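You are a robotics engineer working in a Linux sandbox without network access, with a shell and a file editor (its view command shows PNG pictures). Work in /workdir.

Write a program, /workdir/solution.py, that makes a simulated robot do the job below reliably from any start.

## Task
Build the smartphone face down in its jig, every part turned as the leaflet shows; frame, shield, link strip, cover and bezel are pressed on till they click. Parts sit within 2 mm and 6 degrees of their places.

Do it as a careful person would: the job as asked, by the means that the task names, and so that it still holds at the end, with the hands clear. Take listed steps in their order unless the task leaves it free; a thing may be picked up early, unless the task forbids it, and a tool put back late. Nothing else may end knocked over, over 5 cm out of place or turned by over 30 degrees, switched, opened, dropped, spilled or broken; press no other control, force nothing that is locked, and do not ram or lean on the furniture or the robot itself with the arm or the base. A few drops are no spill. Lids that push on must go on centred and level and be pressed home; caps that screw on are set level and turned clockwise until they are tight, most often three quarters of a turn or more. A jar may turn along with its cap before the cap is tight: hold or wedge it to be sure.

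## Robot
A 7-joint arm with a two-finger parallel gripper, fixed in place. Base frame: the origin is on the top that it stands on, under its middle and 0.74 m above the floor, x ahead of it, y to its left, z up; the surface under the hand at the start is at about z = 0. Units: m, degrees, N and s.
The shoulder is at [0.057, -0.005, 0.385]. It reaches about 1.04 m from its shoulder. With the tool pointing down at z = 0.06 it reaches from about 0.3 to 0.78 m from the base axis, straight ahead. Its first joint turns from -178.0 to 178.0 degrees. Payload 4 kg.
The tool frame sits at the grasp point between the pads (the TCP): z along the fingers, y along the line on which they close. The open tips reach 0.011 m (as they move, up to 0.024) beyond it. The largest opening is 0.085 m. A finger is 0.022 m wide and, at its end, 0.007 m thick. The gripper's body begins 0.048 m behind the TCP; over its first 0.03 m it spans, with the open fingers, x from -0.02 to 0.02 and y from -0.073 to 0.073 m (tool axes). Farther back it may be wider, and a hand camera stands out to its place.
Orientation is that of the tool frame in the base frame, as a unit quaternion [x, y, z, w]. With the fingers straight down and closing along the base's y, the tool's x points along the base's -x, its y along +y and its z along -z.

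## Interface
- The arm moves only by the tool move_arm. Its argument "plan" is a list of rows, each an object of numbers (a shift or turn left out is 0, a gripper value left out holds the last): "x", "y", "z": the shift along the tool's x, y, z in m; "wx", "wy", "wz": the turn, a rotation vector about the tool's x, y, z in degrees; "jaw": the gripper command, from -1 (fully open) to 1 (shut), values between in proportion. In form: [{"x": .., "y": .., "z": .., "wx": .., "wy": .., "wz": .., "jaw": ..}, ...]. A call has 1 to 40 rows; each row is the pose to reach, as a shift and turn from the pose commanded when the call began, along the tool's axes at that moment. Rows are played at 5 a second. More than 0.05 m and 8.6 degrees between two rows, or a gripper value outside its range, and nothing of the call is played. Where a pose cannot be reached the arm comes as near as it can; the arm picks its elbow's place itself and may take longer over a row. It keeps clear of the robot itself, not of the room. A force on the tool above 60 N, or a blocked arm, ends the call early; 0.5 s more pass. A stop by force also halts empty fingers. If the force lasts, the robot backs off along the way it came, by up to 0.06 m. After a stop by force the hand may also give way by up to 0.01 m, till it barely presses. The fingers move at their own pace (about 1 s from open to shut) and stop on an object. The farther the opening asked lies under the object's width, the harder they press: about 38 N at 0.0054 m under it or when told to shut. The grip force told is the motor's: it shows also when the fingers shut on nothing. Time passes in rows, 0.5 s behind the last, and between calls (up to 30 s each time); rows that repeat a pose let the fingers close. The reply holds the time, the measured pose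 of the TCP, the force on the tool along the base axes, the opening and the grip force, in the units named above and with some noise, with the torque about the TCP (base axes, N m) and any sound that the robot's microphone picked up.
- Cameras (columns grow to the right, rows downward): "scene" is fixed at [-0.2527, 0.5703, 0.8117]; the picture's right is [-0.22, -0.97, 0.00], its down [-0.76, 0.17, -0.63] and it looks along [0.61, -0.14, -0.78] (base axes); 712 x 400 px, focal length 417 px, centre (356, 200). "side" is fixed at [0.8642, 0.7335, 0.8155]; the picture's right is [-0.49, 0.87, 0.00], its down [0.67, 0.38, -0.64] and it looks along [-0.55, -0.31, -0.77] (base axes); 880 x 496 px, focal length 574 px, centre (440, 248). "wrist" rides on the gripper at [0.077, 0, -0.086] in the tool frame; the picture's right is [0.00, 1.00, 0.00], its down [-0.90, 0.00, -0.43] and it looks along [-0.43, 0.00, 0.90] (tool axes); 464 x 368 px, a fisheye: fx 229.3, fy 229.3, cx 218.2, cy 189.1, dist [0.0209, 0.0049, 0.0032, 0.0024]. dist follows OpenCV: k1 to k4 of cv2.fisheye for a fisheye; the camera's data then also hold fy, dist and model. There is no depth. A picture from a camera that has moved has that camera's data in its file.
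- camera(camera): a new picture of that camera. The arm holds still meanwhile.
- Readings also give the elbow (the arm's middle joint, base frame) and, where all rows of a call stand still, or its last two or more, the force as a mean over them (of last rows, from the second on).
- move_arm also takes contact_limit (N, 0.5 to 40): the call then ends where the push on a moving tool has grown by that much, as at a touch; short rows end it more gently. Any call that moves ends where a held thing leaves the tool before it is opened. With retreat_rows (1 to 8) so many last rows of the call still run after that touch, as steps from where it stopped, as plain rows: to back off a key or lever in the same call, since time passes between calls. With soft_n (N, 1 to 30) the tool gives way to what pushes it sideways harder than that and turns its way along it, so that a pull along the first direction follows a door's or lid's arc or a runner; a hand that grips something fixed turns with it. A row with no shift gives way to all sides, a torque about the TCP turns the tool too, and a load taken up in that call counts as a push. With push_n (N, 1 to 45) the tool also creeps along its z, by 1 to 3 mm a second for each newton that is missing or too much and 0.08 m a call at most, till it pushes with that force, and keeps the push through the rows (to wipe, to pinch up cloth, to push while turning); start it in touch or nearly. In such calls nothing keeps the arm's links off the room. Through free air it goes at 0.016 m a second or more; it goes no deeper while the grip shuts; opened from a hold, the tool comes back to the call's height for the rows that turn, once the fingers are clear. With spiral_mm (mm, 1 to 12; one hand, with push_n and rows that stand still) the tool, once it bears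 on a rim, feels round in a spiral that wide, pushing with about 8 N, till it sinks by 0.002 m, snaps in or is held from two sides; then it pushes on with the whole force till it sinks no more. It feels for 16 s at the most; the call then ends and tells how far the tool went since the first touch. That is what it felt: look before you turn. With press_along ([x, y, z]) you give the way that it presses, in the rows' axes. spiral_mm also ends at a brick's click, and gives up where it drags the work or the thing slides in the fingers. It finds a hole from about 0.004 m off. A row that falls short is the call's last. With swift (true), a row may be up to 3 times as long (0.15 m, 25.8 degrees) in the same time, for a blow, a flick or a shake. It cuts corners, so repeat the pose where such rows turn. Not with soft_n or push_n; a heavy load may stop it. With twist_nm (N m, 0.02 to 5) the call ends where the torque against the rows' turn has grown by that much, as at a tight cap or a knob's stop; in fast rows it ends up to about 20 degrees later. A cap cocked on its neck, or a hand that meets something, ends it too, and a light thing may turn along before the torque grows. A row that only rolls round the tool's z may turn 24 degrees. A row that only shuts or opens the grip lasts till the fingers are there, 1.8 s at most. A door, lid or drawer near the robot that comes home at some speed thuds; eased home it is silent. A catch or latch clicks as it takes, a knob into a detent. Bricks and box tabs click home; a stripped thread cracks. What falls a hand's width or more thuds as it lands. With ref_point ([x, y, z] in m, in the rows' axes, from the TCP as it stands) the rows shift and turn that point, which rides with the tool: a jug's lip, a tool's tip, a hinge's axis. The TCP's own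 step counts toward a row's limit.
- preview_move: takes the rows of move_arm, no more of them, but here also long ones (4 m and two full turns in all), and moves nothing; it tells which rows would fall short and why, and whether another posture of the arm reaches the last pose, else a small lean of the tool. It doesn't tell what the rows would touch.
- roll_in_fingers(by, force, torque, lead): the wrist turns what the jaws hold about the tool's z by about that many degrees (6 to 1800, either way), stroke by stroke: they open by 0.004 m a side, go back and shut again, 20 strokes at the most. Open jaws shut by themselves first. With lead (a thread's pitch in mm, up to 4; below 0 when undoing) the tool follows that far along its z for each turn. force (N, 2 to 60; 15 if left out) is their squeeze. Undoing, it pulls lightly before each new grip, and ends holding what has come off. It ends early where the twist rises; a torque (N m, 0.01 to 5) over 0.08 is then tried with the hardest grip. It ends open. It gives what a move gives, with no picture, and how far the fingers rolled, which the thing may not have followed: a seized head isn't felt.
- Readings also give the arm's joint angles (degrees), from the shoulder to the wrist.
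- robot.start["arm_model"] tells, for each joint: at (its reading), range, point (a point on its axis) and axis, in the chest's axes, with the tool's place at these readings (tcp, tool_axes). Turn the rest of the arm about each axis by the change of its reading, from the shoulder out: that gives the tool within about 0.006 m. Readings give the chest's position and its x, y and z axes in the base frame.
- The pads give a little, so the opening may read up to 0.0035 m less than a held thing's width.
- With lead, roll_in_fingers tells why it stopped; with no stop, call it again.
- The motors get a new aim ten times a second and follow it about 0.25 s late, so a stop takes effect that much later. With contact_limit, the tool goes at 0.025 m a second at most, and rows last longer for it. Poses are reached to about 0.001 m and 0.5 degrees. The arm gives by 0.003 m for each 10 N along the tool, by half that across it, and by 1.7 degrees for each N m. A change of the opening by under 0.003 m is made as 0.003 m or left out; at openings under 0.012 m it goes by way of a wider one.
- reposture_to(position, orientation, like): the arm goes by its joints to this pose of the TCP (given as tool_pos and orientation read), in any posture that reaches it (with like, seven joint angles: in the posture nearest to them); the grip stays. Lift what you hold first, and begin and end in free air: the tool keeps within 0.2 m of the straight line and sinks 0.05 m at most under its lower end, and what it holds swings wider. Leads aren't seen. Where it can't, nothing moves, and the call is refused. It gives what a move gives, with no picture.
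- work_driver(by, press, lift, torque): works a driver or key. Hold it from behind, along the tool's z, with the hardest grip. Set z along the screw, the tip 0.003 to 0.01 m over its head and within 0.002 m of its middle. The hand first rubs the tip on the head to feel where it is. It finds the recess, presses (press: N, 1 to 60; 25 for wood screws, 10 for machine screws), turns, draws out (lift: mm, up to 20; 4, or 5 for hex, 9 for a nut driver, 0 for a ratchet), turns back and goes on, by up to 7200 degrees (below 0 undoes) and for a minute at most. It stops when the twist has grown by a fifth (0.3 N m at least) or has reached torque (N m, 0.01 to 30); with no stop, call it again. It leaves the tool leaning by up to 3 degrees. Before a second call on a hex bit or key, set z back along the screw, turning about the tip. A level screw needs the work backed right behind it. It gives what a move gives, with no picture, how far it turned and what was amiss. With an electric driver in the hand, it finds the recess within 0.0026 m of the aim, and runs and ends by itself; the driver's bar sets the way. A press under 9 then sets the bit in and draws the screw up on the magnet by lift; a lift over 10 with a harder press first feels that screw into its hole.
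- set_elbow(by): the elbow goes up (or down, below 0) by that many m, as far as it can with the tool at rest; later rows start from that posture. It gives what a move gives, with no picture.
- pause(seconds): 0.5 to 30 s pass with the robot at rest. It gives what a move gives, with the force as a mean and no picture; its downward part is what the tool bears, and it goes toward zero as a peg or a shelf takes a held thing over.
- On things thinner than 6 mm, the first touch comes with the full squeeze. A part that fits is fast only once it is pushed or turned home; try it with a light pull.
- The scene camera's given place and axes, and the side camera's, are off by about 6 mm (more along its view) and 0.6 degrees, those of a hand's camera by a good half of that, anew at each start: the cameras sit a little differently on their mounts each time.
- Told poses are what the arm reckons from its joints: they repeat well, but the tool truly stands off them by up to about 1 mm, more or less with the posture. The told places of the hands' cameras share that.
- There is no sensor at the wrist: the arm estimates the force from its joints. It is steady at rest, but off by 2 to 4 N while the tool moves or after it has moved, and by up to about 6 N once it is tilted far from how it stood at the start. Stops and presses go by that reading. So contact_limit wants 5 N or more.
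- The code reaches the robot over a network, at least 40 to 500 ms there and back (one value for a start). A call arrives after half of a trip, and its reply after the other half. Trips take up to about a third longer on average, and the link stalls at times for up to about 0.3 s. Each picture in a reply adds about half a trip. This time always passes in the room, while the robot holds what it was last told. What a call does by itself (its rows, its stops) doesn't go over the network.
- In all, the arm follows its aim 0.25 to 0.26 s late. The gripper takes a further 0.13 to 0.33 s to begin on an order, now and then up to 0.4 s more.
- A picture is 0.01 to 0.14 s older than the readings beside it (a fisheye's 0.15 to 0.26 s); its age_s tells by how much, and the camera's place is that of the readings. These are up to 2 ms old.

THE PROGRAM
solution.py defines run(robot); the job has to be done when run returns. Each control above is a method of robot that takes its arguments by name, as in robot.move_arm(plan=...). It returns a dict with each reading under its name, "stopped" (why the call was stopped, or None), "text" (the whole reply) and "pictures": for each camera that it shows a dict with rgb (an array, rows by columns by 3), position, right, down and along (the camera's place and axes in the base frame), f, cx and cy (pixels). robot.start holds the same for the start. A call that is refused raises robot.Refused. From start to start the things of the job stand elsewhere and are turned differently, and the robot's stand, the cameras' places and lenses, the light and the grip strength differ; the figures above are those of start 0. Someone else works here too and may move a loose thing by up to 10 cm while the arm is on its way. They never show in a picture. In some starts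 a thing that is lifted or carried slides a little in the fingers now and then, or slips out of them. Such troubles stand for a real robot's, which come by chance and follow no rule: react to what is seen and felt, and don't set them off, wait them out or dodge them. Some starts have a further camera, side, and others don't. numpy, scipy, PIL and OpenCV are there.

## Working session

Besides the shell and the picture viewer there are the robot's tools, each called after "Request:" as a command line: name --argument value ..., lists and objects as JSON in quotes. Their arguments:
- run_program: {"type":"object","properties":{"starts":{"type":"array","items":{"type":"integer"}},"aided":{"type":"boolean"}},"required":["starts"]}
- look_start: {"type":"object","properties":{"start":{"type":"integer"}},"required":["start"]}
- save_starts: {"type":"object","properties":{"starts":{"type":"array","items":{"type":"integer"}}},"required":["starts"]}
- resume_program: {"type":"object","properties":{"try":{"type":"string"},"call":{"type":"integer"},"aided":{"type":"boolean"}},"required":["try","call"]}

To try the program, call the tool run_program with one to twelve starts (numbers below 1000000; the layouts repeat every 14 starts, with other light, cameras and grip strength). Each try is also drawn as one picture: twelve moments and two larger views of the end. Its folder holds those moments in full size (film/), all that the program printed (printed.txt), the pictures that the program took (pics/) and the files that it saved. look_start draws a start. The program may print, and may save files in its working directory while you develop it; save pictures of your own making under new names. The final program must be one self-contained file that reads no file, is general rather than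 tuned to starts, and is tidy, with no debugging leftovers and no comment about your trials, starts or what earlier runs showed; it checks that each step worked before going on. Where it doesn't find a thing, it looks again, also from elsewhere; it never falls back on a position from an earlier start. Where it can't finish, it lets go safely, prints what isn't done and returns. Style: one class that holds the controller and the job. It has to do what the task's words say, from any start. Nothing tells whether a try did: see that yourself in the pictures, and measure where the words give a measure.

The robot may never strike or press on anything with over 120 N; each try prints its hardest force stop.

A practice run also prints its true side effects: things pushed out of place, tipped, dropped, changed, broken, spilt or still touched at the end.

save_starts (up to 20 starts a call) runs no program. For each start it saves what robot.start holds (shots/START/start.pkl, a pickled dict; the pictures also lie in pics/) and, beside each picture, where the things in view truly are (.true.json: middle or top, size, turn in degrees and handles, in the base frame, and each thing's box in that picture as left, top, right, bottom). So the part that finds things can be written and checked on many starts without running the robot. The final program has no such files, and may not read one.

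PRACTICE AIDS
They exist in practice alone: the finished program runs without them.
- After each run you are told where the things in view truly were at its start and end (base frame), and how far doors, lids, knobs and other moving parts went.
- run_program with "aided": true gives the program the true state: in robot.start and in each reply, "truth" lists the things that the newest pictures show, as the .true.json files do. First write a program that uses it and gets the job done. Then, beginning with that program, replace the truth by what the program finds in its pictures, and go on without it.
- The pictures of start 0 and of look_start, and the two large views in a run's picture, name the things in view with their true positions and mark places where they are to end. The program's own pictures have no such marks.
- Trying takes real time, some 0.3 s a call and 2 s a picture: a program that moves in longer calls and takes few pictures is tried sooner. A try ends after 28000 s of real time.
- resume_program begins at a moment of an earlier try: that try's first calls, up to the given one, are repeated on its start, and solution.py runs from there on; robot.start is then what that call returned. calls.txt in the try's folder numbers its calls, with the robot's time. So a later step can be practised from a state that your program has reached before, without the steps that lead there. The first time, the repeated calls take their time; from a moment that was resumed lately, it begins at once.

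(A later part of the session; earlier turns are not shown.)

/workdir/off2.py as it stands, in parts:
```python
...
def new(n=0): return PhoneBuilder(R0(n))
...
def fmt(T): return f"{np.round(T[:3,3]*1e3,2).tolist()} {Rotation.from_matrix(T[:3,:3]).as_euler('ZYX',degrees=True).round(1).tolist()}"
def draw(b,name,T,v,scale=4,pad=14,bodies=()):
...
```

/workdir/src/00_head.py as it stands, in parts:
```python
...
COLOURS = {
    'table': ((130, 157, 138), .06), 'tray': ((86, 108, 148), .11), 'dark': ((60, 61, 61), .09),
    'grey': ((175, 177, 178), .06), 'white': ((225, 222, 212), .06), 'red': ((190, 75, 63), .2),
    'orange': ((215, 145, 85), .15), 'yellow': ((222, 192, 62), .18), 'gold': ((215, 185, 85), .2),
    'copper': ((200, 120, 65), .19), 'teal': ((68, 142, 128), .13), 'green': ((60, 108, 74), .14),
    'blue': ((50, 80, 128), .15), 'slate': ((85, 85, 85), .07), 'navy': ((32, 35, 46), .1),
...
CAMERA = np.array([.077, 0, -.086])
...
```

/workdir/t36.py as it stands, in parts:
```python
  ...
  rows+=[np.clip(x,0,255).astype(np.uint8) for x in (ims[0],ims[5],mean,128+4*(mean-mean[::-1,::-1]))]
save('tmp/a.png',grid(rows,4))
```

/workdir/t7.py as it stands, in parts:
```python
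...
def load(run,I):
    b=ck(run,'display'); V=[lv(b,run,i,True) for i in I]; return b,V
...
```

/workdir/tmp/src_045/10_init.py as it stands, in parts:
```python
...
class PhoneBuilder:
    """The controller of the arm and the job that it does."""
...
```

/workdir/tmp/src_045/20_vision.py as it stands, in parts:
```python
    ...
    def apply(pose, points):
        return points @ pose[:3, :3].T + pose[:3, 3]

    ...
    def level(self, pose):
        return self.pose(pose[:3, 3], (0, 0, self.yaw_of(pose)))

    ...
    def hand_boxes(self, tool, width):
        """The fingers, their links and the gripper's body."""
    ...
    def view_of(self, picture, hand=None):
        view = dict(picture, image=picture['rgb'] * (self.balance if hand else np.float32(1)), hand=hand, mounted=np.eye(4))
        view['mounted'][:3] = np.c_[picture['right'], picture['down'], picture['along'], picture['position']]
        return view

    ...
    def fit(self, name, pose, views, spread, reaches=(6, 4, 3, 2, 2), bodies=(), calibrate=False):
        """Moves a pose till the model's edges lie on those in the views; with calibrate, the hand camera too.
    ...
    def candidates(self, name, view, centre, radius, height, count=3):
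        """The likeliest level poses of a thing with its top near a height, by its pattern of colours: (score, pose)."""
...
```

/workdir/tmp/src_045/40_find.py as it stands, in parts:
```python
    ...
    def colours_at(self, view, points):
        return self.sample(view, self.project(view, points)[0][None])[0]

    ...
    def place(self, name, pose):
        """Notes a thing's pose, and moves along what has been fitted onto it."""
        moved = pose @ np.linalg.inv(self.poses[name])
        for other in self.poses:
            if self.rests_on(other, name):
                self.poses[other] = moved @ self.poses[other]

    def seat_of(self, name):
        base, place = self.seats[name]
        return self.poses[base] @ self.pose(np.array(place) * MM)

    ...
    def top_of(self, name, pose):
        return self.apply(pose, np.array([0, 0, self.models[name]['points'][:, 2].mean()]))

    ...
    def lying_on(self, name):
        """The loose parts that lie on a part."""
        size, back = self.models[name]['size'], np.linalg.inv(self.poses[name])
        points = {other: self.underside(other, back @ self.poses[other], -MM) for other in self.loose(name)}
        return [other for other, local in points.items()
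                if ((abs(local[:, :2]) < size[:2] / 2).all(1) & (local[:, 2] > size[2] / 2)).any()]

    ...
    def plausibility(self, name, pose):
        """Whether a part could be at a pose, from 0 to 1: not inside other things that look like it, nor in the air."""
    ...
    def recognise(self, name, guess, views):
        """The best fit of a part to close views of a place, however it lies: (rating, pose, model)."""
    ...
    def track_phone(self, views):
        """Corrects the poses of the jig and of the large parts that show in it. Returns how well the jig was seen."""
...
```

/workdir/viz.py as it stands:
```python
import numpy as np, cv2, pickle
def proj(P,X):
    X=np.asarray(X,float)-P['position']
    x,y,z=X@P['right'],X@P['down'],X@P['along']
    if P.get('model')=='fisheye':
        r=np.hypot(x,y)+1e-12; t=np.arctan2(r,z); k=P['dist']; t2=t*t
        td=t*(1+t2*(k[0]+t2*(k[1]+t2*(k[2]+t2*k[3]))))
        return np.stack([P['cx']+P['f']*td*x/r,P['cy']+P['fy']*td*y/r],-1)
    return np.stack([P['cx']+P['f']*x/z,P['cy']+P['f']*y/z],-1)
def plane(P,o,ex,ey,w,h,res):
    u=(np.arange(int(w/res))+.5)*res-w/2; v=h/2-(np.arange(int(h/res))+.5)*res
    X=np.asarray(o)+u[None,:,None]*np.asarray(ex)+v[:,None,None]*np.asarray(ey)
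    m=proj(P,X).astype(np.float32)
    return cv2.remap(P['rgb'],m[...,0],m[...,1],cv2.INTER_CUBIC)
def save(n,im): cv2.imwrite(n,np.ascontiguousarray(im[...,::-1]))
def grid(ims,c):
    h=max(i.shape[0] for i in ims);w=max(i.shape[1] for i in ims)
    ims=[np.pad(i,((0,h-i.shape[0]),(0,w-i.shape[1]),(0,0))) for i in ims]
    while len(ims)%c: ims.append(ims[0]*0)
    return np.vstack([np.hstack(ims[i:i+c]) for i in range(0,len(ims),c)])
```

View /workdir/runs/046_start185/film.png

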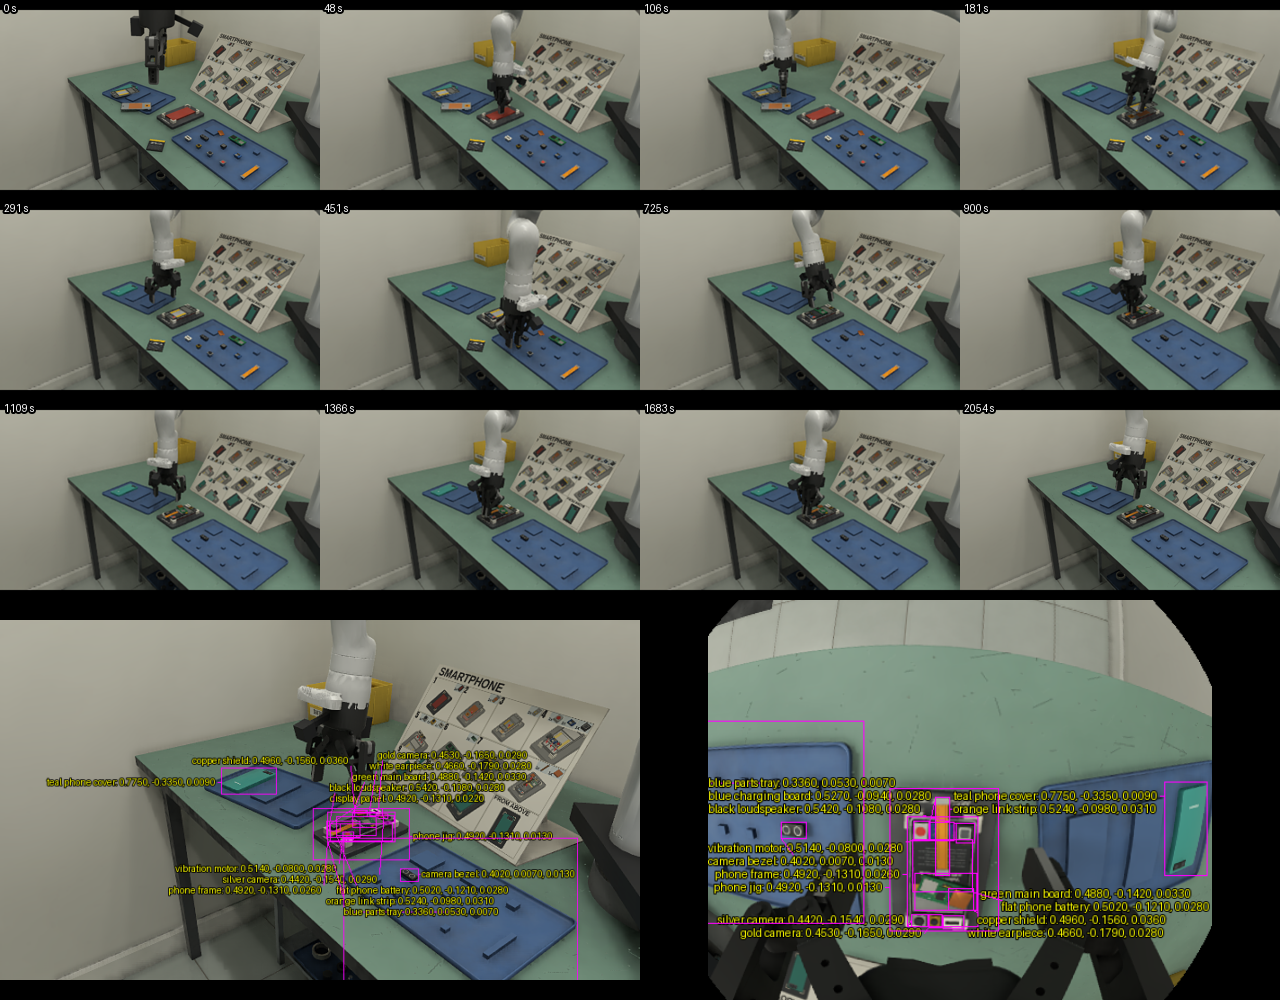

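```bash
cd /workdir; ls runs/046_start185 | head; ls runs/046_start185/pics | wc -l; cat runs/046_start185/printed.txt; sed -n '900,905p' runs/046_start185/calls.txt | cut -c1-300
```

```text
calls.txt
film
film.png
pics
printed.txt
solution.py
586
the link strip could not be put in its place; not done: link strip, cover, bezel
900 1221.8 s camera
901 1223.3 s move_arm
902 1224.4 s pause
903 1224.5 s camera
904 1225.8 s move_arm
905 1227.2 s move_arm
```

```bash
cd /workdir; ls runs/046_start185/pics | grep png | tr '\n' ' ' | sed 's/_wrist.png//g' | cut -c1-1800; echo; sed -n '1,3p' runs/046_start185/calls.txt; cat runs/046_start185/pics/$(ls runs/046_start185/pics | grep json | tail -1) | head -c 600
```

```text
000_scene.png 000_side.png 000 002_scene.png 003_side.png 005 009 012 016 020 024 027 031 044 048 051 056 061 062_scene.png 063_side.png 069 072 077 087 090 1009 1012 1016 1019 1023 1031 1034 1044 1047 1050 1053 1057 1065 1068 106 1082 1085 1088 1091 1095 109 1103 1106 1119 1122 1125 1128 1133 1141 1144 114 1155 1158 1161 1164 1168 1176 1179 117 1190 1194 1197 1200 1204 1212 1215 1228 122 1231 1234 1237 1241 1249 1252 1266 1269 1272 1275 1279 1287 1290 1300 1303 1306 1309 1313 131 1321 1325 1338 1341 1344 1347 134 1351 1360 1363 1373 1376 1379 1382 1386 1394 1398 1411 1414 1417 1420 1424 1432 1435 1445 1448 1451 1454 1458 1467 1470 1484 1487 1490 1493 1497 149 1505 1508 1518 1521 1524 1527 152 1531 1539 1542 1555 1559 1562 1565 1568 1571 1575 1583 1586 1599 1602 1605 1608 1612 1620 1623 163 166 172 175 187 195 199 217 220 224 229 233 245 254 257 281 284 287 292 296 310 319 322 345 348 351 356 359 371 379 382 399 402 405 411 414 419 427 430 454 457 460 464 467 472 481 484 497 500 503 508 511 516 525 528 539 542 547 551 563 571 574 586 589 593 596 600 604 618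 628 631 641 645 648 651 662 665 674 678 685 693 696 710 713 716 719 723 732 735 749 752 755 758 762 770 773 786 789 792 795 799 807 810 824 827 830 833 837 845 848 858 861 864 868 872 881 884 897 900 903 906 910 919 922 935 938 941 944 948 956 959 971 974 977 980 984 993 996 

1 1.4 s move_arm
2 1.5 s camera
3 1.7 s camera
{"position": [0.579, -0.0332, 0.1624], "right": [0.7504, -0.661, 0.0043], "down": [-0.6377, -0.7223, 0.2675], "along": [-0.1737, -0.2034, -0.9636], "f": 229.3, "cx": 218.2, "cy": 189.1, "fy": 229.3, "dist": [0.0209, 0.0049, 0.0032, 0.0024], "model": "fisheye", "age_s": 0.222}
```

```bash
cd /workdir; cat > t37.py <<'E'
"""t37.py DIR x y z radius ids... : plan views round a point from a try's own pictures -> tmp/a.png"""
import sys,json,numpy as np,cv2
d=sys.argv[1]; c=np.array(list(map(float,sys.argv[2:5]))); r=float(sys.argv[5]); yaw=np.radians(float(sys.argv[6])); tiles=[]
N=260
for i in sys.argv[7:]:
    f=f'{d}/pics/{int(i):03d}_wrist'; im=cv2.imread(f+'.png'); j=json.load(open(f+'.json'))
    R=np.c_[j['right'],j['down'],j['along']]
    s=np.linspace(-r,r,N); X,Y=np.meshgrid(s,-s)
    P=c+X[...,None]*[np.cos(yaw),np.sin(yaw),0]+Y[...,None]*[-np.sin(yaw),np.cos(yaw),0]
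    L=(P-j['position'])@R; rad=np.hypot(L[...,0],L[...,1]); a=np.arctan2(rad,L[...,2]); sc=a*np.polyval(np.append(j['dist'][::-1],1),a**2)/rad
    t=cv2.remap(im,(L[...,0]*sc*j['f']+j['cx']).astype('f'),(L[...,1]*sc*j['fy']+j['cy']).astype('f'),cv2.INTER_CUBIC)
    cv2.putText(t,i,(3,14),0,.5,(0,255,255),1); tiles.append(t)
while len(tiles)%6: tiles.append(0*tiles[0])
cv2.imwrite('tmp/a.png',np.vstack([np.hstack(tiles[k:k+6]) for k in range(0,len(tiles),6)]))
E
python3 t37.py runs/046_start185 .497 -.126 .033 .065 135 618 628 631 641 645 662 674 678 685 693 710 732 735 749 752 755 758 762 770 773 786 789 807 810
```

```text
(no output)
```

View /workdir/tmp/a.png

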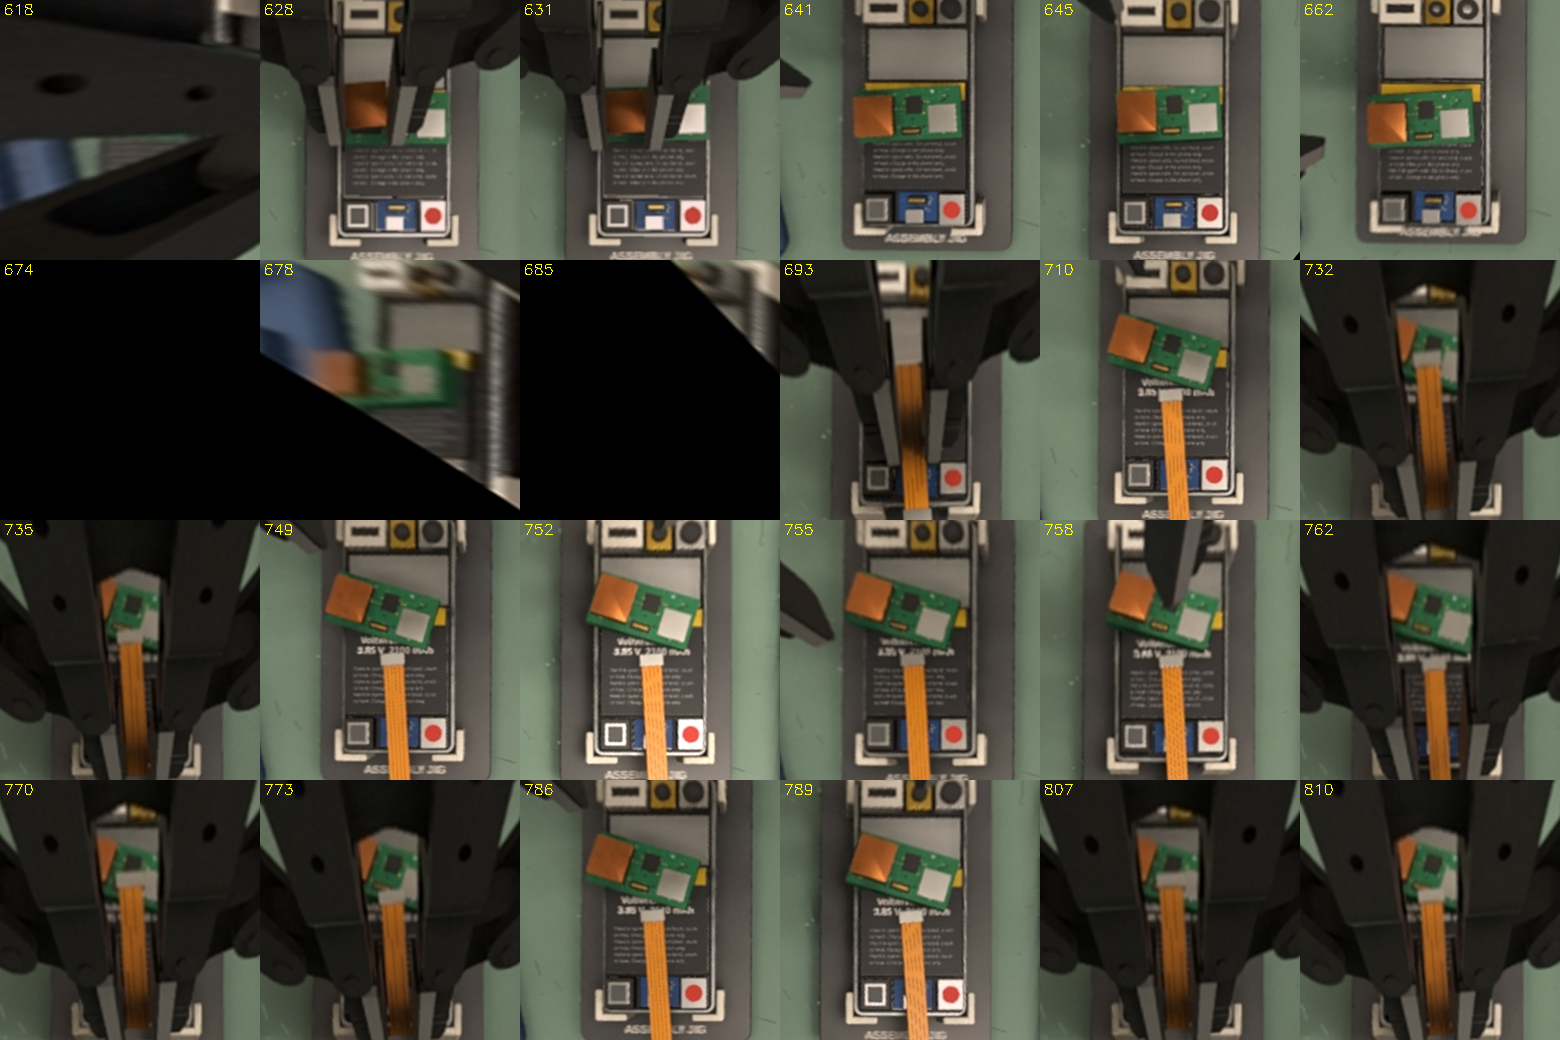

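```bash
cd /workdir; sed -n '684,712p' runs/046_start185/calls.txt | tr '\n' ';'; python3 - <<'E'
import cv2,numpy as np,json
ims=[]
for i in (685,693,696,732):
    im=cv2.imread(f'runs/046_start185/pics/{i}_wrist.png'); j=json.load(open(f'runs/046_start185/pics/{i}_wrist.json')); print(i,j['position'],j['along'])
    ims.append(cv2.resize(im[110:368,130:310],None,fx=2.4,fy=2.4,interpolation=cv2.INTER_CUBIC))
cv2.imwrite('tmp/a.png',np.hstack(ims))
E
grep -v refused runs/045_start166/log.txt | sed -n '/===== link strip/,/===== main board/p' | cut -c1-190 | head -40
```

```text
684 942.3 s camera;685 943.6 s move_arm;686 945.0 s move_arm;687 946.4 s move_arm;688 947.9 s move_arm;689 949.3 s move_arm;690 951.3 s move_arm;691 952.5 s move_arm;692 953.7 s move_arm;693 954.5 s move_arm;694 956.6 s move_arm;695 958.6 s reposture_to;696 959.7 s pause;697 959.8 s camera;698 961.4 s reposture_to;699 962.5 s pause;700 962.6 s camera;701 966.9 s reposture_to;702 968.0 s pause;703 968.1 s camera;704 969.7 s reposture_to;705 970.8 s pause;706 970.9 s camera;707 975.3 s move_arm;708 977.2 s reposture_to;709 978.3 s pause;710 978.4 s camera;711 979.5 s move_arm;712 981.7 s move_arm;685 [0.3333, 0.2015, 0.1579] [-0.3069, -0.3002, -0.9032]
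693 [0.5748, -0.0403, 0.1575] [-0.2846, -0.3305, -0.8998]
696 [0.5744, -0.0393, 0.1467] [-0.2911, -0.3394, -0.8945]
732 [0.5806, -0.0329, 0.1717] [-0.1758, -0.202, -0.9635]
[607 t891.2] ===== link strip cpu 68
[615 t899.1] RATING main board 0.7 [489.89, 307.17, 30.39] [-178.5, 0.0, -0.0] 
[615 t899.1] BOARD [-0.1 -0.2 -0.1] [-0.   0.   0.9]
[623 t913.8] RATING link strip 0.98 [133.27, 355.08, 10.94] [178.2, 0.0, -0.0] 
[625 t913.8] carry link strip 0.2 hardness 0 shove None
[625 t913.8] PLAN link strip [133.29, 355.14, 11.35] [178.3, 0.0, -0.0] hold [0.0, 0.0, 21.6] [90.0, 0.0, 0.0] cost 0.1819 width 0.0100 bite 0.0019
[630 t921.0] last look [-0.07, -0.07, -0.0] [-0.0, -0.0, -0.0] 0.9854741605509009
[633 t926.8] at grip [-0.19, 0.45, -0.15] [0.2, 0.2, 0.0]
[634 t928.1] closed [0.58, -0.58, -0.15] [0.2, 0.2, 0.0] 0.01 20.4 [-0.16  0.3   0.59]
[639 t935.4]    grip [0.22, -0.08, 0.04] [0.1, 0.0, -0.3] 0.6 1
[642 t938.6]    grip [0.15, -0.02, 0.04] [-0.1, -0.0, 0.2] 0.63 1
[643 t940.4] above rim 2.7 drop 0.0 [-0.54, -0.01, 4.5] [-0.1, -0.1, -0.1]
[648 t948.8] down [0.47, 0.15, 0.7] [-0.1, -0.1, -0.1] [-0.14 -0.38 -0.17]
[658 t961.3] RATING main board 0.71 [492.57, 308.32, 30.79] [162.1, 0.0, 0.0] 
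[658 t961.3] BOARD [-3.2 -1.2 -0.1] [ -0.   -0.  -18.7]
[666 t971.6] RATING main board 0.7 [492.35, 308.47, 30.86] [162.2, -0.0, 0.0] 
[666 t971.6] MISFIT main board [-2.97, -1.1, -0.64] [-18.3, 0.5, 1.2] rise -0.17
[666 t971.6] MEND main board 0
[666 t971.6] PLAN main board [492.24, 308.34, 30.48] [162.4, 0.5, 1.2] hold [0.0, 0.37, 22.87] [90.0, 10.0, 0.0] cost 2.3566 width 0.0523 bite 0.0004
[670 t978.3] last look [-0.03, -0.04, -0.0] [-0.3, -0.0, 0.0] 0.7290568614155495
[672 t981.8] at grip [-0.08, 0.09, 0.04] [-0.2, -0.1, -0.1]
[673 t983.4] closed [0.04, -0.04, -0.34] [-0.2, -0.1, 0.0] 0.0525 15.0 [-0.59 -1.    0.83]
[678 t989.3]    grip [0.25, -0.52, -0.09] [0.4, 0.1, 0.7] 0.84 1
[681 t992.4]    grip [0.04, 0.13, -0.03] [-0.1, 0.2, 0.8] 0.81 1
[682 t994.2] above rim 6.9 drop 0.0 [-0.33, -0.37, 8.49] [0.0, -0.0, 0.0]
[687 t1004.1] down [-0.29, 0.13, 0.08] [-0.0, 0.1, 0.0] [ 0.24 -0.86  2.99]
[697 t1016.1] RATING main board 0.8 [489.83, 306.53, 30.83] [-179.7, 0.0, -0.0] 
[697 t1016.1] MISFIT main board [0.2, 0.35, -0.11] [-0.2, 0.6, -0.5] rise 0.27
[703 t1024.0] RATING link strip 0.02 [489.84, 353.11, 35.92] [-177.8, -0.0, -0.0] 
[718 t1047.1] RATING link strip 0.67 [489.17, 400.64, 13.68] [16.7, 4.6, -20.0] 
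[718 t1047.1] carry link strip 0.1 hardness 0 shove None
[718 t1047.1] PLAN link strip [489.13, 400.42, 12.9] [-163.2, -4.6, 20.0] hold [0.0, 0.0, 21.6] [90.0, 0.0, 0.0] cost 0.1049 width 0.0100 bite 0.0019
[723 t1055.2] last look [0.1, 0.5, 0.0] [-0.0, 0.0, -0.0] 0.9906920145440188
[725 t1059.3] at grip [-0.04, 0.28, -0.22] [0.3, 0.2, 0.0]
[726 t1060.9] closed [-0.05, 0.18, -0.31] [0.3, 0.2, 0.0] 0.01 17.3 [-0.96 -0.91  1.87]
[731 t1068.0]    grip [0.35, 0.62, 0.07] [-0.1, -0.0, 0.2] 0.6 1
[734 t1071.3]    grip [-0.03, -0.13, 0.06] [0.0, -0.0, 0.0] 0.66 1
[735 t1073.1] above rim 2.7 drop 0.0 [0.03, -0.15, 4.48] [-0.2, -0.0, 0.1]
[737 t1076.8] down [0.43, -0.05, 1.38] [0.3, -0.0, 0.1] [ 0.2  -0.44  0.19]
[747 t1088.5] RATING main board 0.74 [489.8, 307.06, 31.04] [-179.2, -0.0, -0.0] 
```

View /workdir/tmp/a.png

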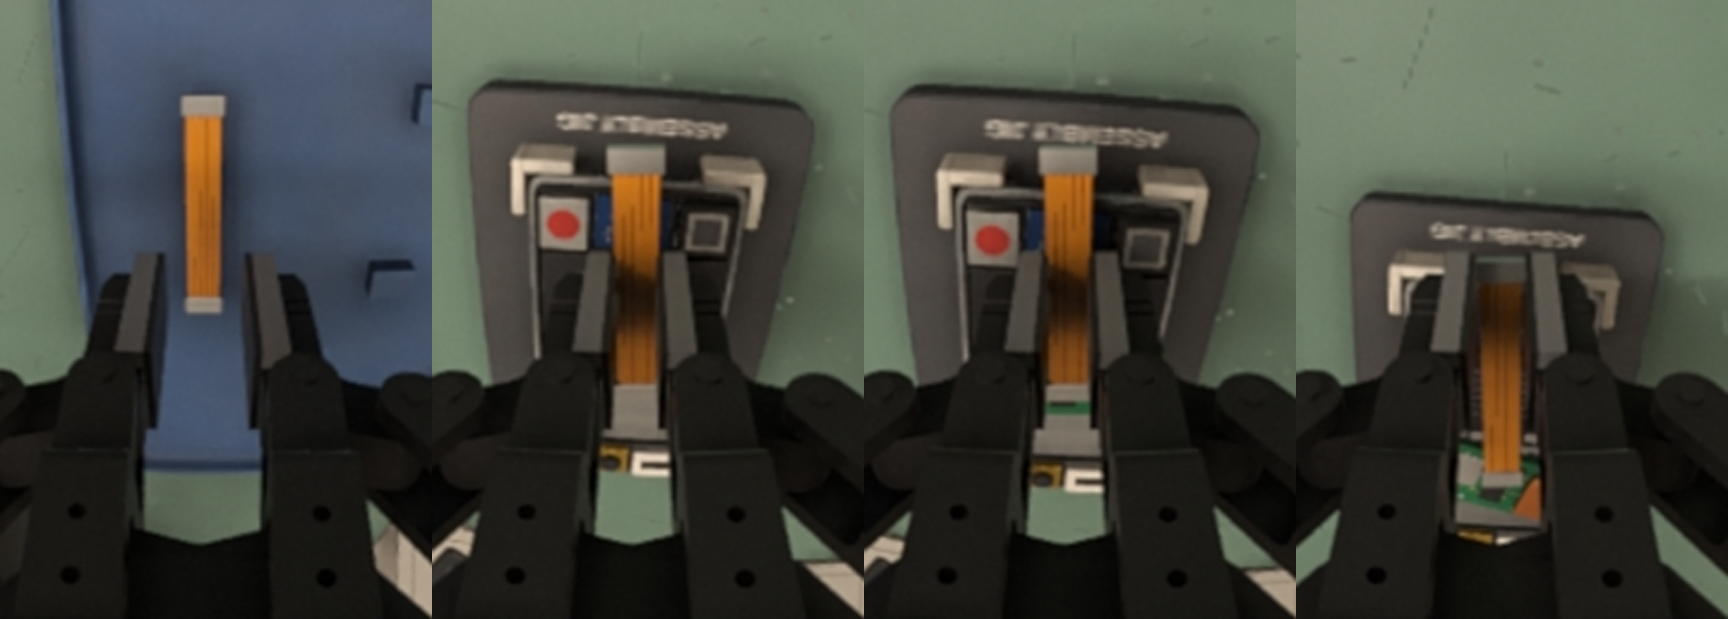

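```bash
cd /workdir; ls runs/045_start171/ck_* | tr '\n' ' '; cat bench.py; cat t23.py; cat lib1.py | head -60
```

```text
runs/045_start171/ck_0053_display.pkl runs/045_start171/ck_0093_frame.pkl runs/045_start171/ck_0156_motor.pkl runs/045_start171/ck_0203_charging_board.pkl runs/045_start171/ck_0265_loudspeaker.pkl runs/045_start171/ck_0322_silver_camera.pkl runs/045_start171/ck_0372_gold_camera.pkl runs/045_start171/ck_0419_earpiece.pkl runs/045_start171/ck_0463_battery.pkl runs/045_start171/ck_0504_main_board.pkl runs/045_start171/ck_0553_shield.pkl runs/045_start171/ck_0657_link_strip.pkl runs/045_start171/ck_0738_main_board.pkl runs/045_start171/ck_0781_cover.pkl runs/045_start171/ck_0861_bezel.pkl """bench.py RUNS names-regex : recognise again; writes tmp/bench.pkl"""
import os; os.environ['OMP_NUM_THREADS']=os.environ['OPENBLAS_NUM_THREADS']='1'
from t7 import *
import multiprocessing as mp, warnings
warnings.simplefilter('ignore'); cv2.setNumThreads(1)
PhoneBuilder.log=lambda *a:None
SIGHT=np.array([-np.sin(17*DEG),0,np.cos(17*DEG)])
def job(a):
    run,name,I,r,T,att=a
    b,V=load(run,I); guess=b.poses[name]
    rays=[(b.apply(v['tool'],CAMERA), v['tool'][:3,:3]@b.pose(turn=(s*DEG,0,0))[:3,:3]@SIGHT) for v,s in zip(V,(-17,17))]
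    A=sum(np.eye(3)-np.outer(d,d) for _,d in rays); pt=np.linalg.solve(A,sum((np.eye(3)-np.outer(d,d))@o for o,d in rays))
    if np.linalg.norm((pt-b.top_of(name,guess))[:2])>.008: guess=b.shifted(b.level(guess),(pt-b.top_of(name,b.level(guess)))*(1,1,0)); guess=b.rested(name,guess)
    for v in V: v['middle']=b.top_of(name,guess)
    r2,T2,m=b.recognise(name,guess,V)
    return run,name,I,r,T,att,r2,T2,m['frame'],b.seat_of(name)
if __name__=='__main__':
    jobs=[]
    for d in sorted(sum((glob.glob(f'runs/{int(r):03d}_*') for r in sys.argv[1].split(',')),[])):
        run=(int(d[5:8]),int(d.split('start')[1])); al=ids(run); cnt={}
        for l in open(d+'/log.txt'):
            m=re.match(r'\[(\d+) t[\d.]+\] RATING ([a-z ]+) ([\d.]+) (\[.*?\]) (\[.*?\])(.*)',l)
            if m and re.search(sys.argv[2],m[2]):
                cnt[m[2]]=cnt.get(m[2],0)+1
                if cnt[m[2]]>12: continue
                T=np.eye(4); T[:3,3]=np.array(eval(m[4]))*MM; T[:3,:3]=Rotation.from_euler('ZYX',eval(m[5]),degrees=True).as_matrix()
                jobs.append((run,m[2],[k for k in al if k<=int(m[1])][-2:],float(m[3]),T,bool(m[6].strip())))
    with mp.Pool(os.cpu_count()) as p: R=p.map(job,jobs,2)
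    for name in sorted({r[1] for r in R}):
        Q=[r for r in R if r[1]==name]; good=[r for r in Q if r[3]>.3]
        print(f'{name:15s} n={len(Q)} old {np.mean([r[3] for r in good]):.2f} new {np.mean([r[6] for r in good]):.2f}')
        for run,_,I,r,T,att,r2,T2,F,seat in Q:
            moved=np.linalg.norm((T-T2)[:3,3])>.002 or att!=(F[2,2]<1)
            if max(r,r2)>.2 and (moved or r2<.36<r or r<.2<r2-.1) or att and r>.25:
                near=np.linalg.norm((T2-seat)[:2,3])<.006
                print('   ',run,I,'old',r,'T'*att,fmt(np.linalg.inv(seat)@T if near else T),'new %.2f'%r2,('F' if F[2,2]<-.5 else 'E' if F[2,2]<.5 else ''),fmt(np.linalg.inv(seat)@T2 if near else T2))
from off2 import *
run=tuple(map(int,sys.argv[1].split(':'))); n=sys.argv[2]; I=list(map(int,sys.argv[3:])); ims=[]
for c in I:
    a=max(i for i in ids(run) if i<c)
    b=new(); b.balance=pickle.load(open(sorted(glob.glob(rd(run)+'/ck_*'))[-1],'rb'))['balance']
    vs=[lv(b,run,a),lv(b,run,c,True)]
    r,p,m=b.recognise(n,b.poses[n],[dict(v,middle=b.top_of(n,b.poses[n])) for v in vs]); print(round(r,2),fmt(p))
    ims+=[draw(b,n,p,v,480,bodies=b.occluders(n,p)) for v in vs]
save('tmp/a.png',grid(ims,4))
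import numpy as np, cv2, pickle
from scipy.spatial.transform import Rotation as Rot
def rot(v): return cv2.Rodrigues(np.asarray(v,float))[0]
def down(yaw):
    c,s=np.cos(np.radians(yaw)),np.sin(np.radians(yaw))
    return np.array([[-c,-s,0],[-s,c,0],[0,0,-1.]])
class Arm:
    def __init__(s, robot, start=None):
        s.r=robot; st=start or robot.start; s.last=st
        m=st['arm_model']; c=np.array(st['chest position'])
        s.q0=np.radians(m['at']); s.pt=np.array(m['point'])+c; s.ax=np.array(m['axis']); s.ax/=np.linalg.norm(s.ax,axis=1)[:,None]
        s.tcp=np.array(m['tcp'])+c; s.R0=np.array(m['tool_axes']).T; s.rng=np.radians(m['range'])
        s.read(st)
    def read(s,o):
        s.last=o; s.p=np.array(o['tool_pos']); s.R=Rot.from_quat(o['orientation']).as_matrix(); s.q=np.radians(o['joint angles']); return o
    def fk(s,q):
        R=np.eye(3);t=np.zeros(3);P=[];A=[]
        for i in range(7):
            P.append(R@s.pt[i]+t);A.append(R@s.ax[i])
            Ri=rot(s.ax[i]*(q[i]-s.q0[i])); t=t+R@(s.pt[i]-Ri@s.pt[i]); R=R@Ri
        return R@s.tcp+t,R@s.R0,np.array(P),np.array(A)
    def ik(s,p,R):
        a=np.arctan2(p[1],p[0]-0.06); yaw=np.arctan2(R[0,1]*-1,R[1,1])
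        q=np.array([a,0.6,0,1.6,0,0.9,yaw-a+np.pi]); free=[0,1,3,4,5,6]
        for it in range(60):
            pp,RR,P,A=s.fk(q); e=np.r_[p-pp,0.3*cv2.Rodrigues(R@RR.T)[0].ravel()]
            if np.linalg.norm(e)<1e-5: break
            J=np.c_[np.cross(A,pp-P),0.3*A].T[:,free]
            d=J.T@np.linalg.solve(J@J.T+1e-5*np.eye(6),e); q[free]+=d*min(1,0.4/np.abs(d).max()); q[3]=max(q[3],0.05)
        q=(q+np.pi)%(2*np.pi)-np.pi
        if np.linalg.norm(e)>1e-3 or (q<s.rng[:,0]+0.02).any() or (q>s.rng[:,1]-0.02).any(): return None
        return q
    def post(s,p,R):
        q=s.ik(np.array(p,float),R)
        if q is None: print('no ik',p); return None
        return s.read(s.r.reposture_to(position=list(map(float,p)),orientation=Rot.from_matrix(R).as_quat().tolist(),like=np.degrees(q).tolist()))
    def go(s,p,R=None,jaw=None,step=0.045,hold=1,**kw):
        R=s.R if R is None else R
        d=s.R.T@(np.array(p)-s.p); w=Rot.from_matrix(s.R.T@R).as_rotvec(degrees=True)
        n=int(max(1,np.ceil(np.linalg.norm(d)/step),np.ceil(np.linalg.norm(w)/8)))
        rows=[dict(zip(('x','y','z','wx','wy','wz'),map(float,np.r_[d,w]*(i+1)/n))) for i in range(n)]
        rows+= [dict(rows[-1]) for _ in range(hold)]
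        if jaw is not None: rows[0]['jaw']=jaw
        o=s.read(s.r.move_arm(plan=rows,**kw))
        if o['stopped']: print('STOP',o['stopped'])
        return o
    def jaw(s,j):
        return s.read(s.r.move_arm(plan=[{'jaw':j}]))
    def pic(s,name,cam='wrist'):
        o=s.r.camera(camera=cam); o=dict(s.last,pictures=o['pictures'],truth=o.get('truth'))
        pickle.dump(o,open(f'{name}.pkl','wb'))
        return o
```

```bash
cd /workdir; cat off2.py t7.py | head -70; cat > t38.py <<'E'
from off2 import *
import json
ck=pickle.load(open('runs/045_start171/ck_0657_link_strip.pkl','rb'))
b=new(); b.__dict__.update({k:v for k,v in ck.items() if k!='atts'})
def V(i,w=.085,d='runs/046_start185'):
    f=f'{d}/pics/{i:03d}_wrist'; j=json.load(open(f+'.json')); j={k:np.array(v) if isinstance(v,list) else v for k,v in j.items()}
    j['rgb']=cv2.imread(f+'.png')[...,::-1].copy()
    R=np.c_[j['right'],j['down'],j['along']]; U,_,Vt=np.linalg.svd(R); R=U@Vt; j['right'],j['down'],j['along']=R.T
    C=np.c_[[0,1,0],[-.9,0,-.43],[-.43,0,.9]]; C=C/np.linalg.norm(C,axis=0)
    T=np.eye(4); T[:3,:3]=R@C.T; T[:3,3]=j['position']-T[:3,:3]@CAMERA
    return PhoneBuilder.view_of(b,j,b.hand_boxes(T,w))
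b.balance=np.ones(3,np.float32); b.mount=np.eye(4)
vs=[V(i) for i in (9,12,16,20,24,27,31)]
jig=b.poses['jig']
for k in range(3): jig2,s=b.fit('jig',jig,vs[1:],(.5,.5,.005,.01,.01,.3),(14,10,8,6,5,4,3,2),calibrate=True)
margin = np.stack(np.meshgrid((-.042, .042), np.linspace(-.06, .06, 30), .0135), -1).reshape(-1, 3)
slate = np.median(np.vstack([b.colours_at(view, b.apply(jig, margin)) for view in vs[1:]]), 0)
b.balance = np.float32(COLOURS['slate'][0] / slate * np.sqrt(slate.mean() / 85))
print(s,fmt(b.mount),b.balance)
def loc(n,I):
    vs=[dict(V(i),middle=b.top_of(n,b.poses[n])) for i in I]
    r,p,m=b.recognise(n,b.poses[n],vs); print(n,I,round(r,2),fmt(np.linalg.inv(b.seat_of(n))@p),'plaus',round(b.plausibility(n,p),2),'lying',b.lying_on(n)); return p,vs
if __name__=='__main__':
    b.track_phone([V(662),V(665)])
    p,vs=loc('main board',(662,665)); b.place('main board',b.level(p))
    b.place('link strip',b.seat_of('link strip'))
    ims=[]
    for I in ((710,713),(749,752),(786,789)):
        p,vs=loc('main board',I); ims+=[draw(b,'main board',p,v,400) for v in vs]
        print([(round(s,2),fmt(np.linalg.inv(b.seat_of('main board'))@c)) for s,c in b.candidates('main board',vs[0],vs[0]['middle'],.035,vs[0]['middle'][2],2)])
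    save('tmp/a.png',grid(ims,3))
E
python3 t38.py
```

```text
import pickle,glob,json,numpy as np,cv2,time,sys,os
os.chdir('/workdir')
exec(compile(''.join(open(f).read() for f in sorted(glob.glob('src/*.py'))),'src','exec'))
from viz import save,grid
from truth import truth
class R0:
    class Refused(Exception): pass
    def preview_move(s,plan): return dict(text='every row is in reach')
    def __init__(s,n=0): s.start=pickle.load(open(f'shots/{n}/start.pkl','rb'))
PhoneBuilder.log=lambda self,*a: print(*a)
def new(n=0): return PhoneBuilder(R0(n))
def ck(run,tag):
    b=new(); b.__dict__.update(pickle.load(open(sorted(glob.glob(f'{rd(run)}/ck_*{tag}*.pkl'))[0],'rb'))); return b
def rd(run): return sorted(glob.glob(f"runs/{run[0]:03d}_start{run[1]}" if isinstance(run,tuple) else f"runs/{int(run):03d}_*"))[0]
def raw(run,i): return pickle.load(open(f'{rd(run)}/v{i:04d}.pkl','rb'))
def ids(run): return [int(f[-8:-4]) for f in sorted(glob.glob(f'{rd(run)}/v*.pkl'))]
def lv(b,run,i,state=False):
    o=raw(run,i)
    if state: b.mount,b.poses,b.held,b.grip,b.fitted=o['mount'],dict(o['poses']),o['held'],o['grip'],set(o.get('fitted',o.get('done',()))); b.seats.update(o.get('seats',{})); b.tool=o['tool']; b.width=o['width']; b.models={n:b.attitudes[n][o.get('att',{}).get(n,0)] for n in b.models}
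    v=b.view_of(o['picture'],b.hand_boxes(o['tool'],o['width']) if o['hand'] else None); v['id']=i; v['tool']=o['tool']
    return v
def fmt(T): return f"{np.round(T[:3,3]*1e3,2).tolist()} {Rotation.from_matrix(T[:3,:3]).as_euler('ZYX',degrees=True).round(1).tolist()}"
def draw(b,name,T,v,scale=4,pad=14,bodies=()):
    pts,g,f,w,t=b.match_edges(name,T,v,2,bodies)
    allp=b.project(v,b.apply(T,b.models[name]['points']))[0]
    lo=np.maximum(allp.min(0)-pad,0).astype(int); hi=np.minimum(allp.max(0)+pad,v['rgb'].shape[1::-1]).astype(int)
    if (hi<=lo).any(): return np.zeros((10,10,3),np.uint8)
    if scale>20: scale=scale/(hi-lo).max()
    im=cv2.resize(v['rgb'][lo[1]:hi[1],lo[0]:hi[0]],None,fx=scale,fy=scale,interpolation=cv2.INTER_CUBIC)
    for u,ff,ww in zip(b.project(v,pts)[0],f,w):
        c=(0,255,0) if abs(ff)<.8 and ww>.1 else (255,0,255)
        cv2.circle(im,tuple(np.round(((u-lo+.5)*scale-.5)*16).astype(int)),14,c,-1,cv2.LINE_AA,4)
    return im
from off2 import *
import re
def cases(run,name):
    out=[]
    for l in open(rd(run)+'/log.txt'):
        m=re.match(r'\[(\d+) t[\d.]+\] RATING '+name+r' ([\d.]+) (\[.*?\]) (\[.*?\])',l)
        if m:
            i=int(m[1]); I=[k for k in ids(run) if k<=i][-2:]
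            T=np.eye(4); T[:3,3]=np.array(eval(m[3]))*MM; T[:3,:3]=Rotation.from_euler('ZYX',eval(m[4]),degrees=True).as_matrix()
            out.append((I,float(m[2]),T))
    return out
def load(run,I):
    b=ck(run,'display'); V=[lv(b,run,i,True) for i in I]; return b,V
def breakdown(b,name,pose,views,bodies):
    model=b.models[name]
    grid = np.stack(np.meshgrid(*[np.linspace(-.46, .46, 31) * side for side in model['size'][:2]]), -1).reshape(-1, 2)
    plates = b.top_plate(model, grid)
    points = b.apply(pose, np.c_[grid, model['shape'][plates, 5] + .1 * MM])[plates >= 0]
    colours = np.array(model['colours'])[plates[plates >= 0]]
    s=''
    for c in sorted(set(colours)):
        R=[]
        for v in views:
            px,seen=b.project(v,points); seen&=~b.hidden(points,b.eye_of(v)[:3,3],list(bodies)+[v['hand']]); R.append(b.sample(v,px[None])[0][seen&(colours==c)])
        R=np.vstack(R)
        if len(R): s+=f' {c}:{b.likeness(R,c).mean():.2f}{np.median(R,0).astype(int).tolist()}'
    return s
if __name__=='__main__':
  ims=[]
  for name,runs in (('bezel',[(33,9),(33,6),(33,8)]),('gold camera',[(33,5),(33,9)]),('charging board',[(33,5),(33,9)]),('main board',[(33,8)])):
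    for run in runs:
        C=cases(run,name)
        for I,r,T in ([c for c in C if c[1]>.2][:1]+[c for c in C if c[1]>.2][-1:] if name!='main board' else [c for c in C if c[1]>.2][-5::2]):
            b,V=load(run,I); b.place(name,T); bod=b.occluders(name,T)
            _,sh=b.fit(name,T,V,(2,2,2,3,3,3),(2,2),bod)
            print(name,run,I,r,'share %.2f'%sh,breakdown(b,name,T,V,bod))
            ims.append(draw(b,name,T,V[0],300,8,bod))
0.7973649992641758 [1.45, -1.32, -1.71] [-0.2, 0.2, -0.3] [0.9525492 1.0176045 1.09627  ]
main board (662, 665) 0.67 [-3.34, -1.86, 0.92] [3.8, 0.0, -0.0] plaus 1.0 lying []
main board (710, 713) 0.14 [26.35, -0.8, 0.88] [168.7, -0.0, -0.0] plaus 1.0 lying ['link strip']
[(0.43, '[26.58, 1.76, 0.92] [176.9, 0.0, 0.0]'), (0.35, '[-4.62, -5.19, 0.92] [40.9, 0.0, 0.0]')]
main board (749, 752) 0.13 [26.41, -0.2, 0.66] [170.6, -0.0, -0.0] plaus 0.99 lying ['link strip']
[(0.43, '[26.58, 1.76, 0.92] [176.9, 0.0, 0.0]'), (0.34, '[-1.44, -9.65, 0.92] [56.9, 0.0, 0.0]')]
main board (786, 789) 0.13 [26.49, -0.35, 0.62] [170.2, -0.0, -0.0] plaus 0.99 lying ['link strip']
[(0.43, '[26.58, 1.76, 0.92] [176.9, 0.0, 0.0]'), (0.37, '[-1.44, -8.37, 0.92] [56.9, 0.0, 0.0]')]
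```

```bash
cd /workdir; awk '$1>=640 && $1<=654' runs/045_start166/trace.txt | cut -c1-200; sed -n '640,654p' runs/045_start166/calls.txt | tr '\n' ';'; cat e_true.py; grep -h -A3 "BOARD" runs/04[345]*/log.txt | grep BOARD | awk '{$1="";$2="";print}' | tr -d '[]' | awk '{d=sqrt($2*$2+$3*$3); t=$7<0?-$7:$7; if(d>2.5||t>4) print}' | tr '\n' ';'
```

```text
640 937.4 move_arm 4 {} [488.2, 350.3, 62.6] [-88.4, 0.1, -0.1] w 0.01 19.7 F [0.37, 0.83, 0.69] q [38.3, 57.0, -1.4, 83.4, 1.7, 39.6, 51.3] None []
641 938.6 pause 0 {'seconds': 0.5} [488.2, 350.3, 62.8] [-88.4, 0.2, 0.0] w 0.01 19.3 F [0.39, 0.88, 0.83] q [38.3, 57.0, -1.4, 83.4, 1.7, 39.6, 51.3] None []
643 940.4 move_arm 3 {} [488.1, 350.3, 61.8] [-88.4, 0.1, -0.1] w 0.01 19.7 F [-0.08, 0.72, 0.2] q [38.3, 57.1, -1.4, 83.4, 1.7, 39.5, 51.3] None []
644 942.0 move_arm 4 {} [487.1, 350.5, 60.8] [-88.4, 0.2, 0.0] w 0.01 19.9 F [-0.8, 0.46, 0.36] q [38.4, 57.1, -1.4, 83.6, 1.7, 39.3, 51.2] None []
645 943.5 move_arm 4 {} [487.6, 349.7, 60.6] [-88.4, 0.1, -0.1] w 0.01 19.4 F [-0.7, 0.32, -0.1] q [38.3, 57.2, -1.4, 83.5, 1.7, 39.3, 51.3] None []
646 945.1 move_arm 4 {} [487.7, 350.8, 60.4] [-87.9, -0.2, 0.3] w 0.01 19.4 F [-0.26, 0.01, -0.39] q [38.8, 57.2, -1.1, 83.6, 2.0, 39.1, 51.1] None []
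647 946.6 move_arm 4 {} [487.1, 350.0, 60.1] [-88.4, 0.1, -0.1] w 0.01 19.5 F [-0.48, -0.51, -0.57] q [38.3, 57.2, -1.4, 83.6, 1.7, 39.3, 51.2] None []
648 948.8 move_arm 7 {'contact_limit': 6} [487.1, 350.1, 58.0] [-88.4, 0.1, -0.1] w 0.01 19.6 F [-0.14, -0.38, -0.17] q [38.4, 57.4, -1.4, 83.6, 1.7, 39.0, 51.2] None []
649 949.9 move_arm 1 {} [487.1, 350.1, 58.0] [-88.4, 0.1, -0.1] w 0.0141 0.0 F [-0.14, -0.38, -0.17] q [38.3, 57.4, -1.4, 83.6, 1.7, 39.0, 51.2] None []
650 951.3 move_arm 3 {} [487.1, 350.1, 65.9] [-88.4, 0.1, -0.1] w 0.0141 0.1 F [-0.3, -0.6, 0.4] q [38.3, 56.6, -1.5, 83.6, 1.8, 39.8, 51.2] None []
651 952.2 move_arm 1 {} [487.1, 350.2, 72.5] [-88.4, 0.1, -0.1] w 0.0141 0.0 F [1.0, 0.0, 0.4] q [38.3, 55.9, -1.5, 83.7, 1.8, 40.5, 51.1] None []
652 954.3 move_arm 1 {} [487.3, 350.4, 72.6] [-88.4, 0.1, -0.1] w 0.0851 0.1 F [1.01, -0.35, 0.34] q [38.3, 55.9, -1.5, 83.6, 1.8, 40.5, 51.1] None []
653 956.0 reposture_to 0 {} [450.6, 270.8, 76.9] [-90.0, 0.2, 0.0] w 0.0851 0.0 F [-0.2, -1.0, 0.0] q [33.2, 49.3, -2.0, 101.0, 2.8, 29.6, 53.0] None []
654 957.3 pause 0 {'seconds': 0.5} [450.4, 271.0, 76.5] [-90.0, 0.1, 0.1] w 0.0851 0.0 F [-0.15, -1.02, -0.14] q [33.3, 49.4, -1.9, 100.8, 2.8, 29.8, 53.0] None []
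640 937.4 s move_arm;641 938.6 s pause;642 938.8 s camera;643 940.4 s move_arm;644 942.0 s move_arm;645 943.5 s move_arm;646 945.1 s move_arm;647 946.6 s move_arm;648 948.8 s move_arm;649 949.9 s move_arm;650 951.3 s move_arm;651 952.2 s move_arm;652 954.3 s move_arm;653 956.0 s reposture_to;654 957.3 s pause;def truths(b,keys):
    r=b.robot.camera(camera='wrist'); b.calls+=1
    T=r.get('truth') or []
    if isinstance(T,dict): T=T.get('things',T)
    for t in T:
        for k in keys:
            if k in t['name']: b.log('TRUE',k,'tilt',t['tilt'],'yaw',t['yaw'],np.round(b.apply(np.linalg.inv(b.seat_of(k)),np.array(t['centre']))/MM,1).tolist())
_m=Dev.misfit
def misfit(self,name,views):
    r=_m(self,name,views); truths(self,[name]); return r
Dev.misfit=misfit
_c=Dev.check_inside
def check_inside(self):
    _c(self); self.log('INSIDE'); truths(self,[n for n in PARTS if n in self.fitted])
Dev.check_inside=check_inside
def run(robot):
    b=Dev.make(robot,STATE)
    try:
        if STATE is not None:
            global STEPS
            i=next(i for i,s in enumerate(STEPS) if s[0] not in b.fitted and b.seats[s[0]]==s[1:]); STEPS=STEPS[i:]; b.prepare=lambda:None
        b.build()
    except Exception: print(traceback.format_exc()[-700:])
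  BOARD -3.4 -2.5 0.   0.3 -1. 1.1;  BOARD -3. -2.9 0.2  0.3 -1. 1. ;  BOARD -4. -1.5 0.7  0.4 -1.9 3.1;  BOARD -4.4 -1.2 0.6  0.4 -1.9 4.1;  BOARD -1.9 -2.8 0.5  0.8 -2.8 0.9;  BOARD -2.1 -3.5 0.9  0.8 -2.8 1.4;  BOARD  2.9 -0.8 0.7  1. -1. 0.4;  BOARD  0.1 -3.5 0.9  1. -1. 1.;  BOARD  0.3 -3.5 0.8  1. -1. 1.5;  BOARD -2.4 -1.4 0.6  3. 1. -3.4;  BOARD -2.4 -1.4 0.6  3. 1. -3.4;  BOARD -1.8 6.6 0.8 3.1 0.8 3.4;  BOARD -1.1 4.5 0.7 3.1 0.8 2.7;  BOARD -1.4 4.2 0.7 3.1 0.8 2.6;  BOARD 0.5 4.7 0.8  0.2 -1.4 0.5;  BOARD 0.3 5.4 0.8  0.2 -1.4 0.6;  BOARD -2.8 -1.5 0.2 -0. 0. -0.1;  BOARD -2.8 -1.2 0.1 -0. 0. 0.;  BOARD  0.3 -5.7 0.1  0. 0. -3.;  BOARD -2.8 -2.5 0.2 -0. 0. -0.1;  BOARD -2.8 -2.6 0.8 -0. 0. -0.1;  BOARD -2.8 -2.1 0.2 0. 0. 2.4;  BOARD -2.9 -2.4 0.  0. 0. 2.7;  BOARD -3.4 -1.9 0.1  0. 0. -1.2;  BOARD -4.8 -2.4 -0.3 0. 0. 0.5;  BOARD -4.2 -3.3 0.4 -0. 0. 0.5;  BOARD -1. -0.7 -0.2 -0. 0. 4.5;  BOARD -1.2 -0.6 -0.2 -0. 0. 5.7;  BOARD -3.8 -3.4 -0.  -0. 0. 5.9;  BOARD -2.4 -2.5 0.3  0. -0. -0.6;  BOARD -2.2 -2.1 0.   0. -0. -0.2;  BOARD -3.2 -1.2 -0.1  -0. -0. -18.7;  BOARD -0.5 -0.3 -0.  -0. 0. -7.8;  BOARD -1.4 0.5 -0.1 -0. 0. -8.4;  BOARD -1.8 -2.1 0.4 -0. -0. 0.3;  BOARD  2.8 -0.3 0.1  0. -0. 0.8;  BOARD -1.6 -2.5 0.4  0. -0. 1.5;  BOARD -2.1 -1.9 0.2  0. -0. 1.7;  BOARD  1.3 -2.5 0.3 -0. -0. 0.1;  BOARD  1.2 -2.2 0.6 -0. -0. 0.5;
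```

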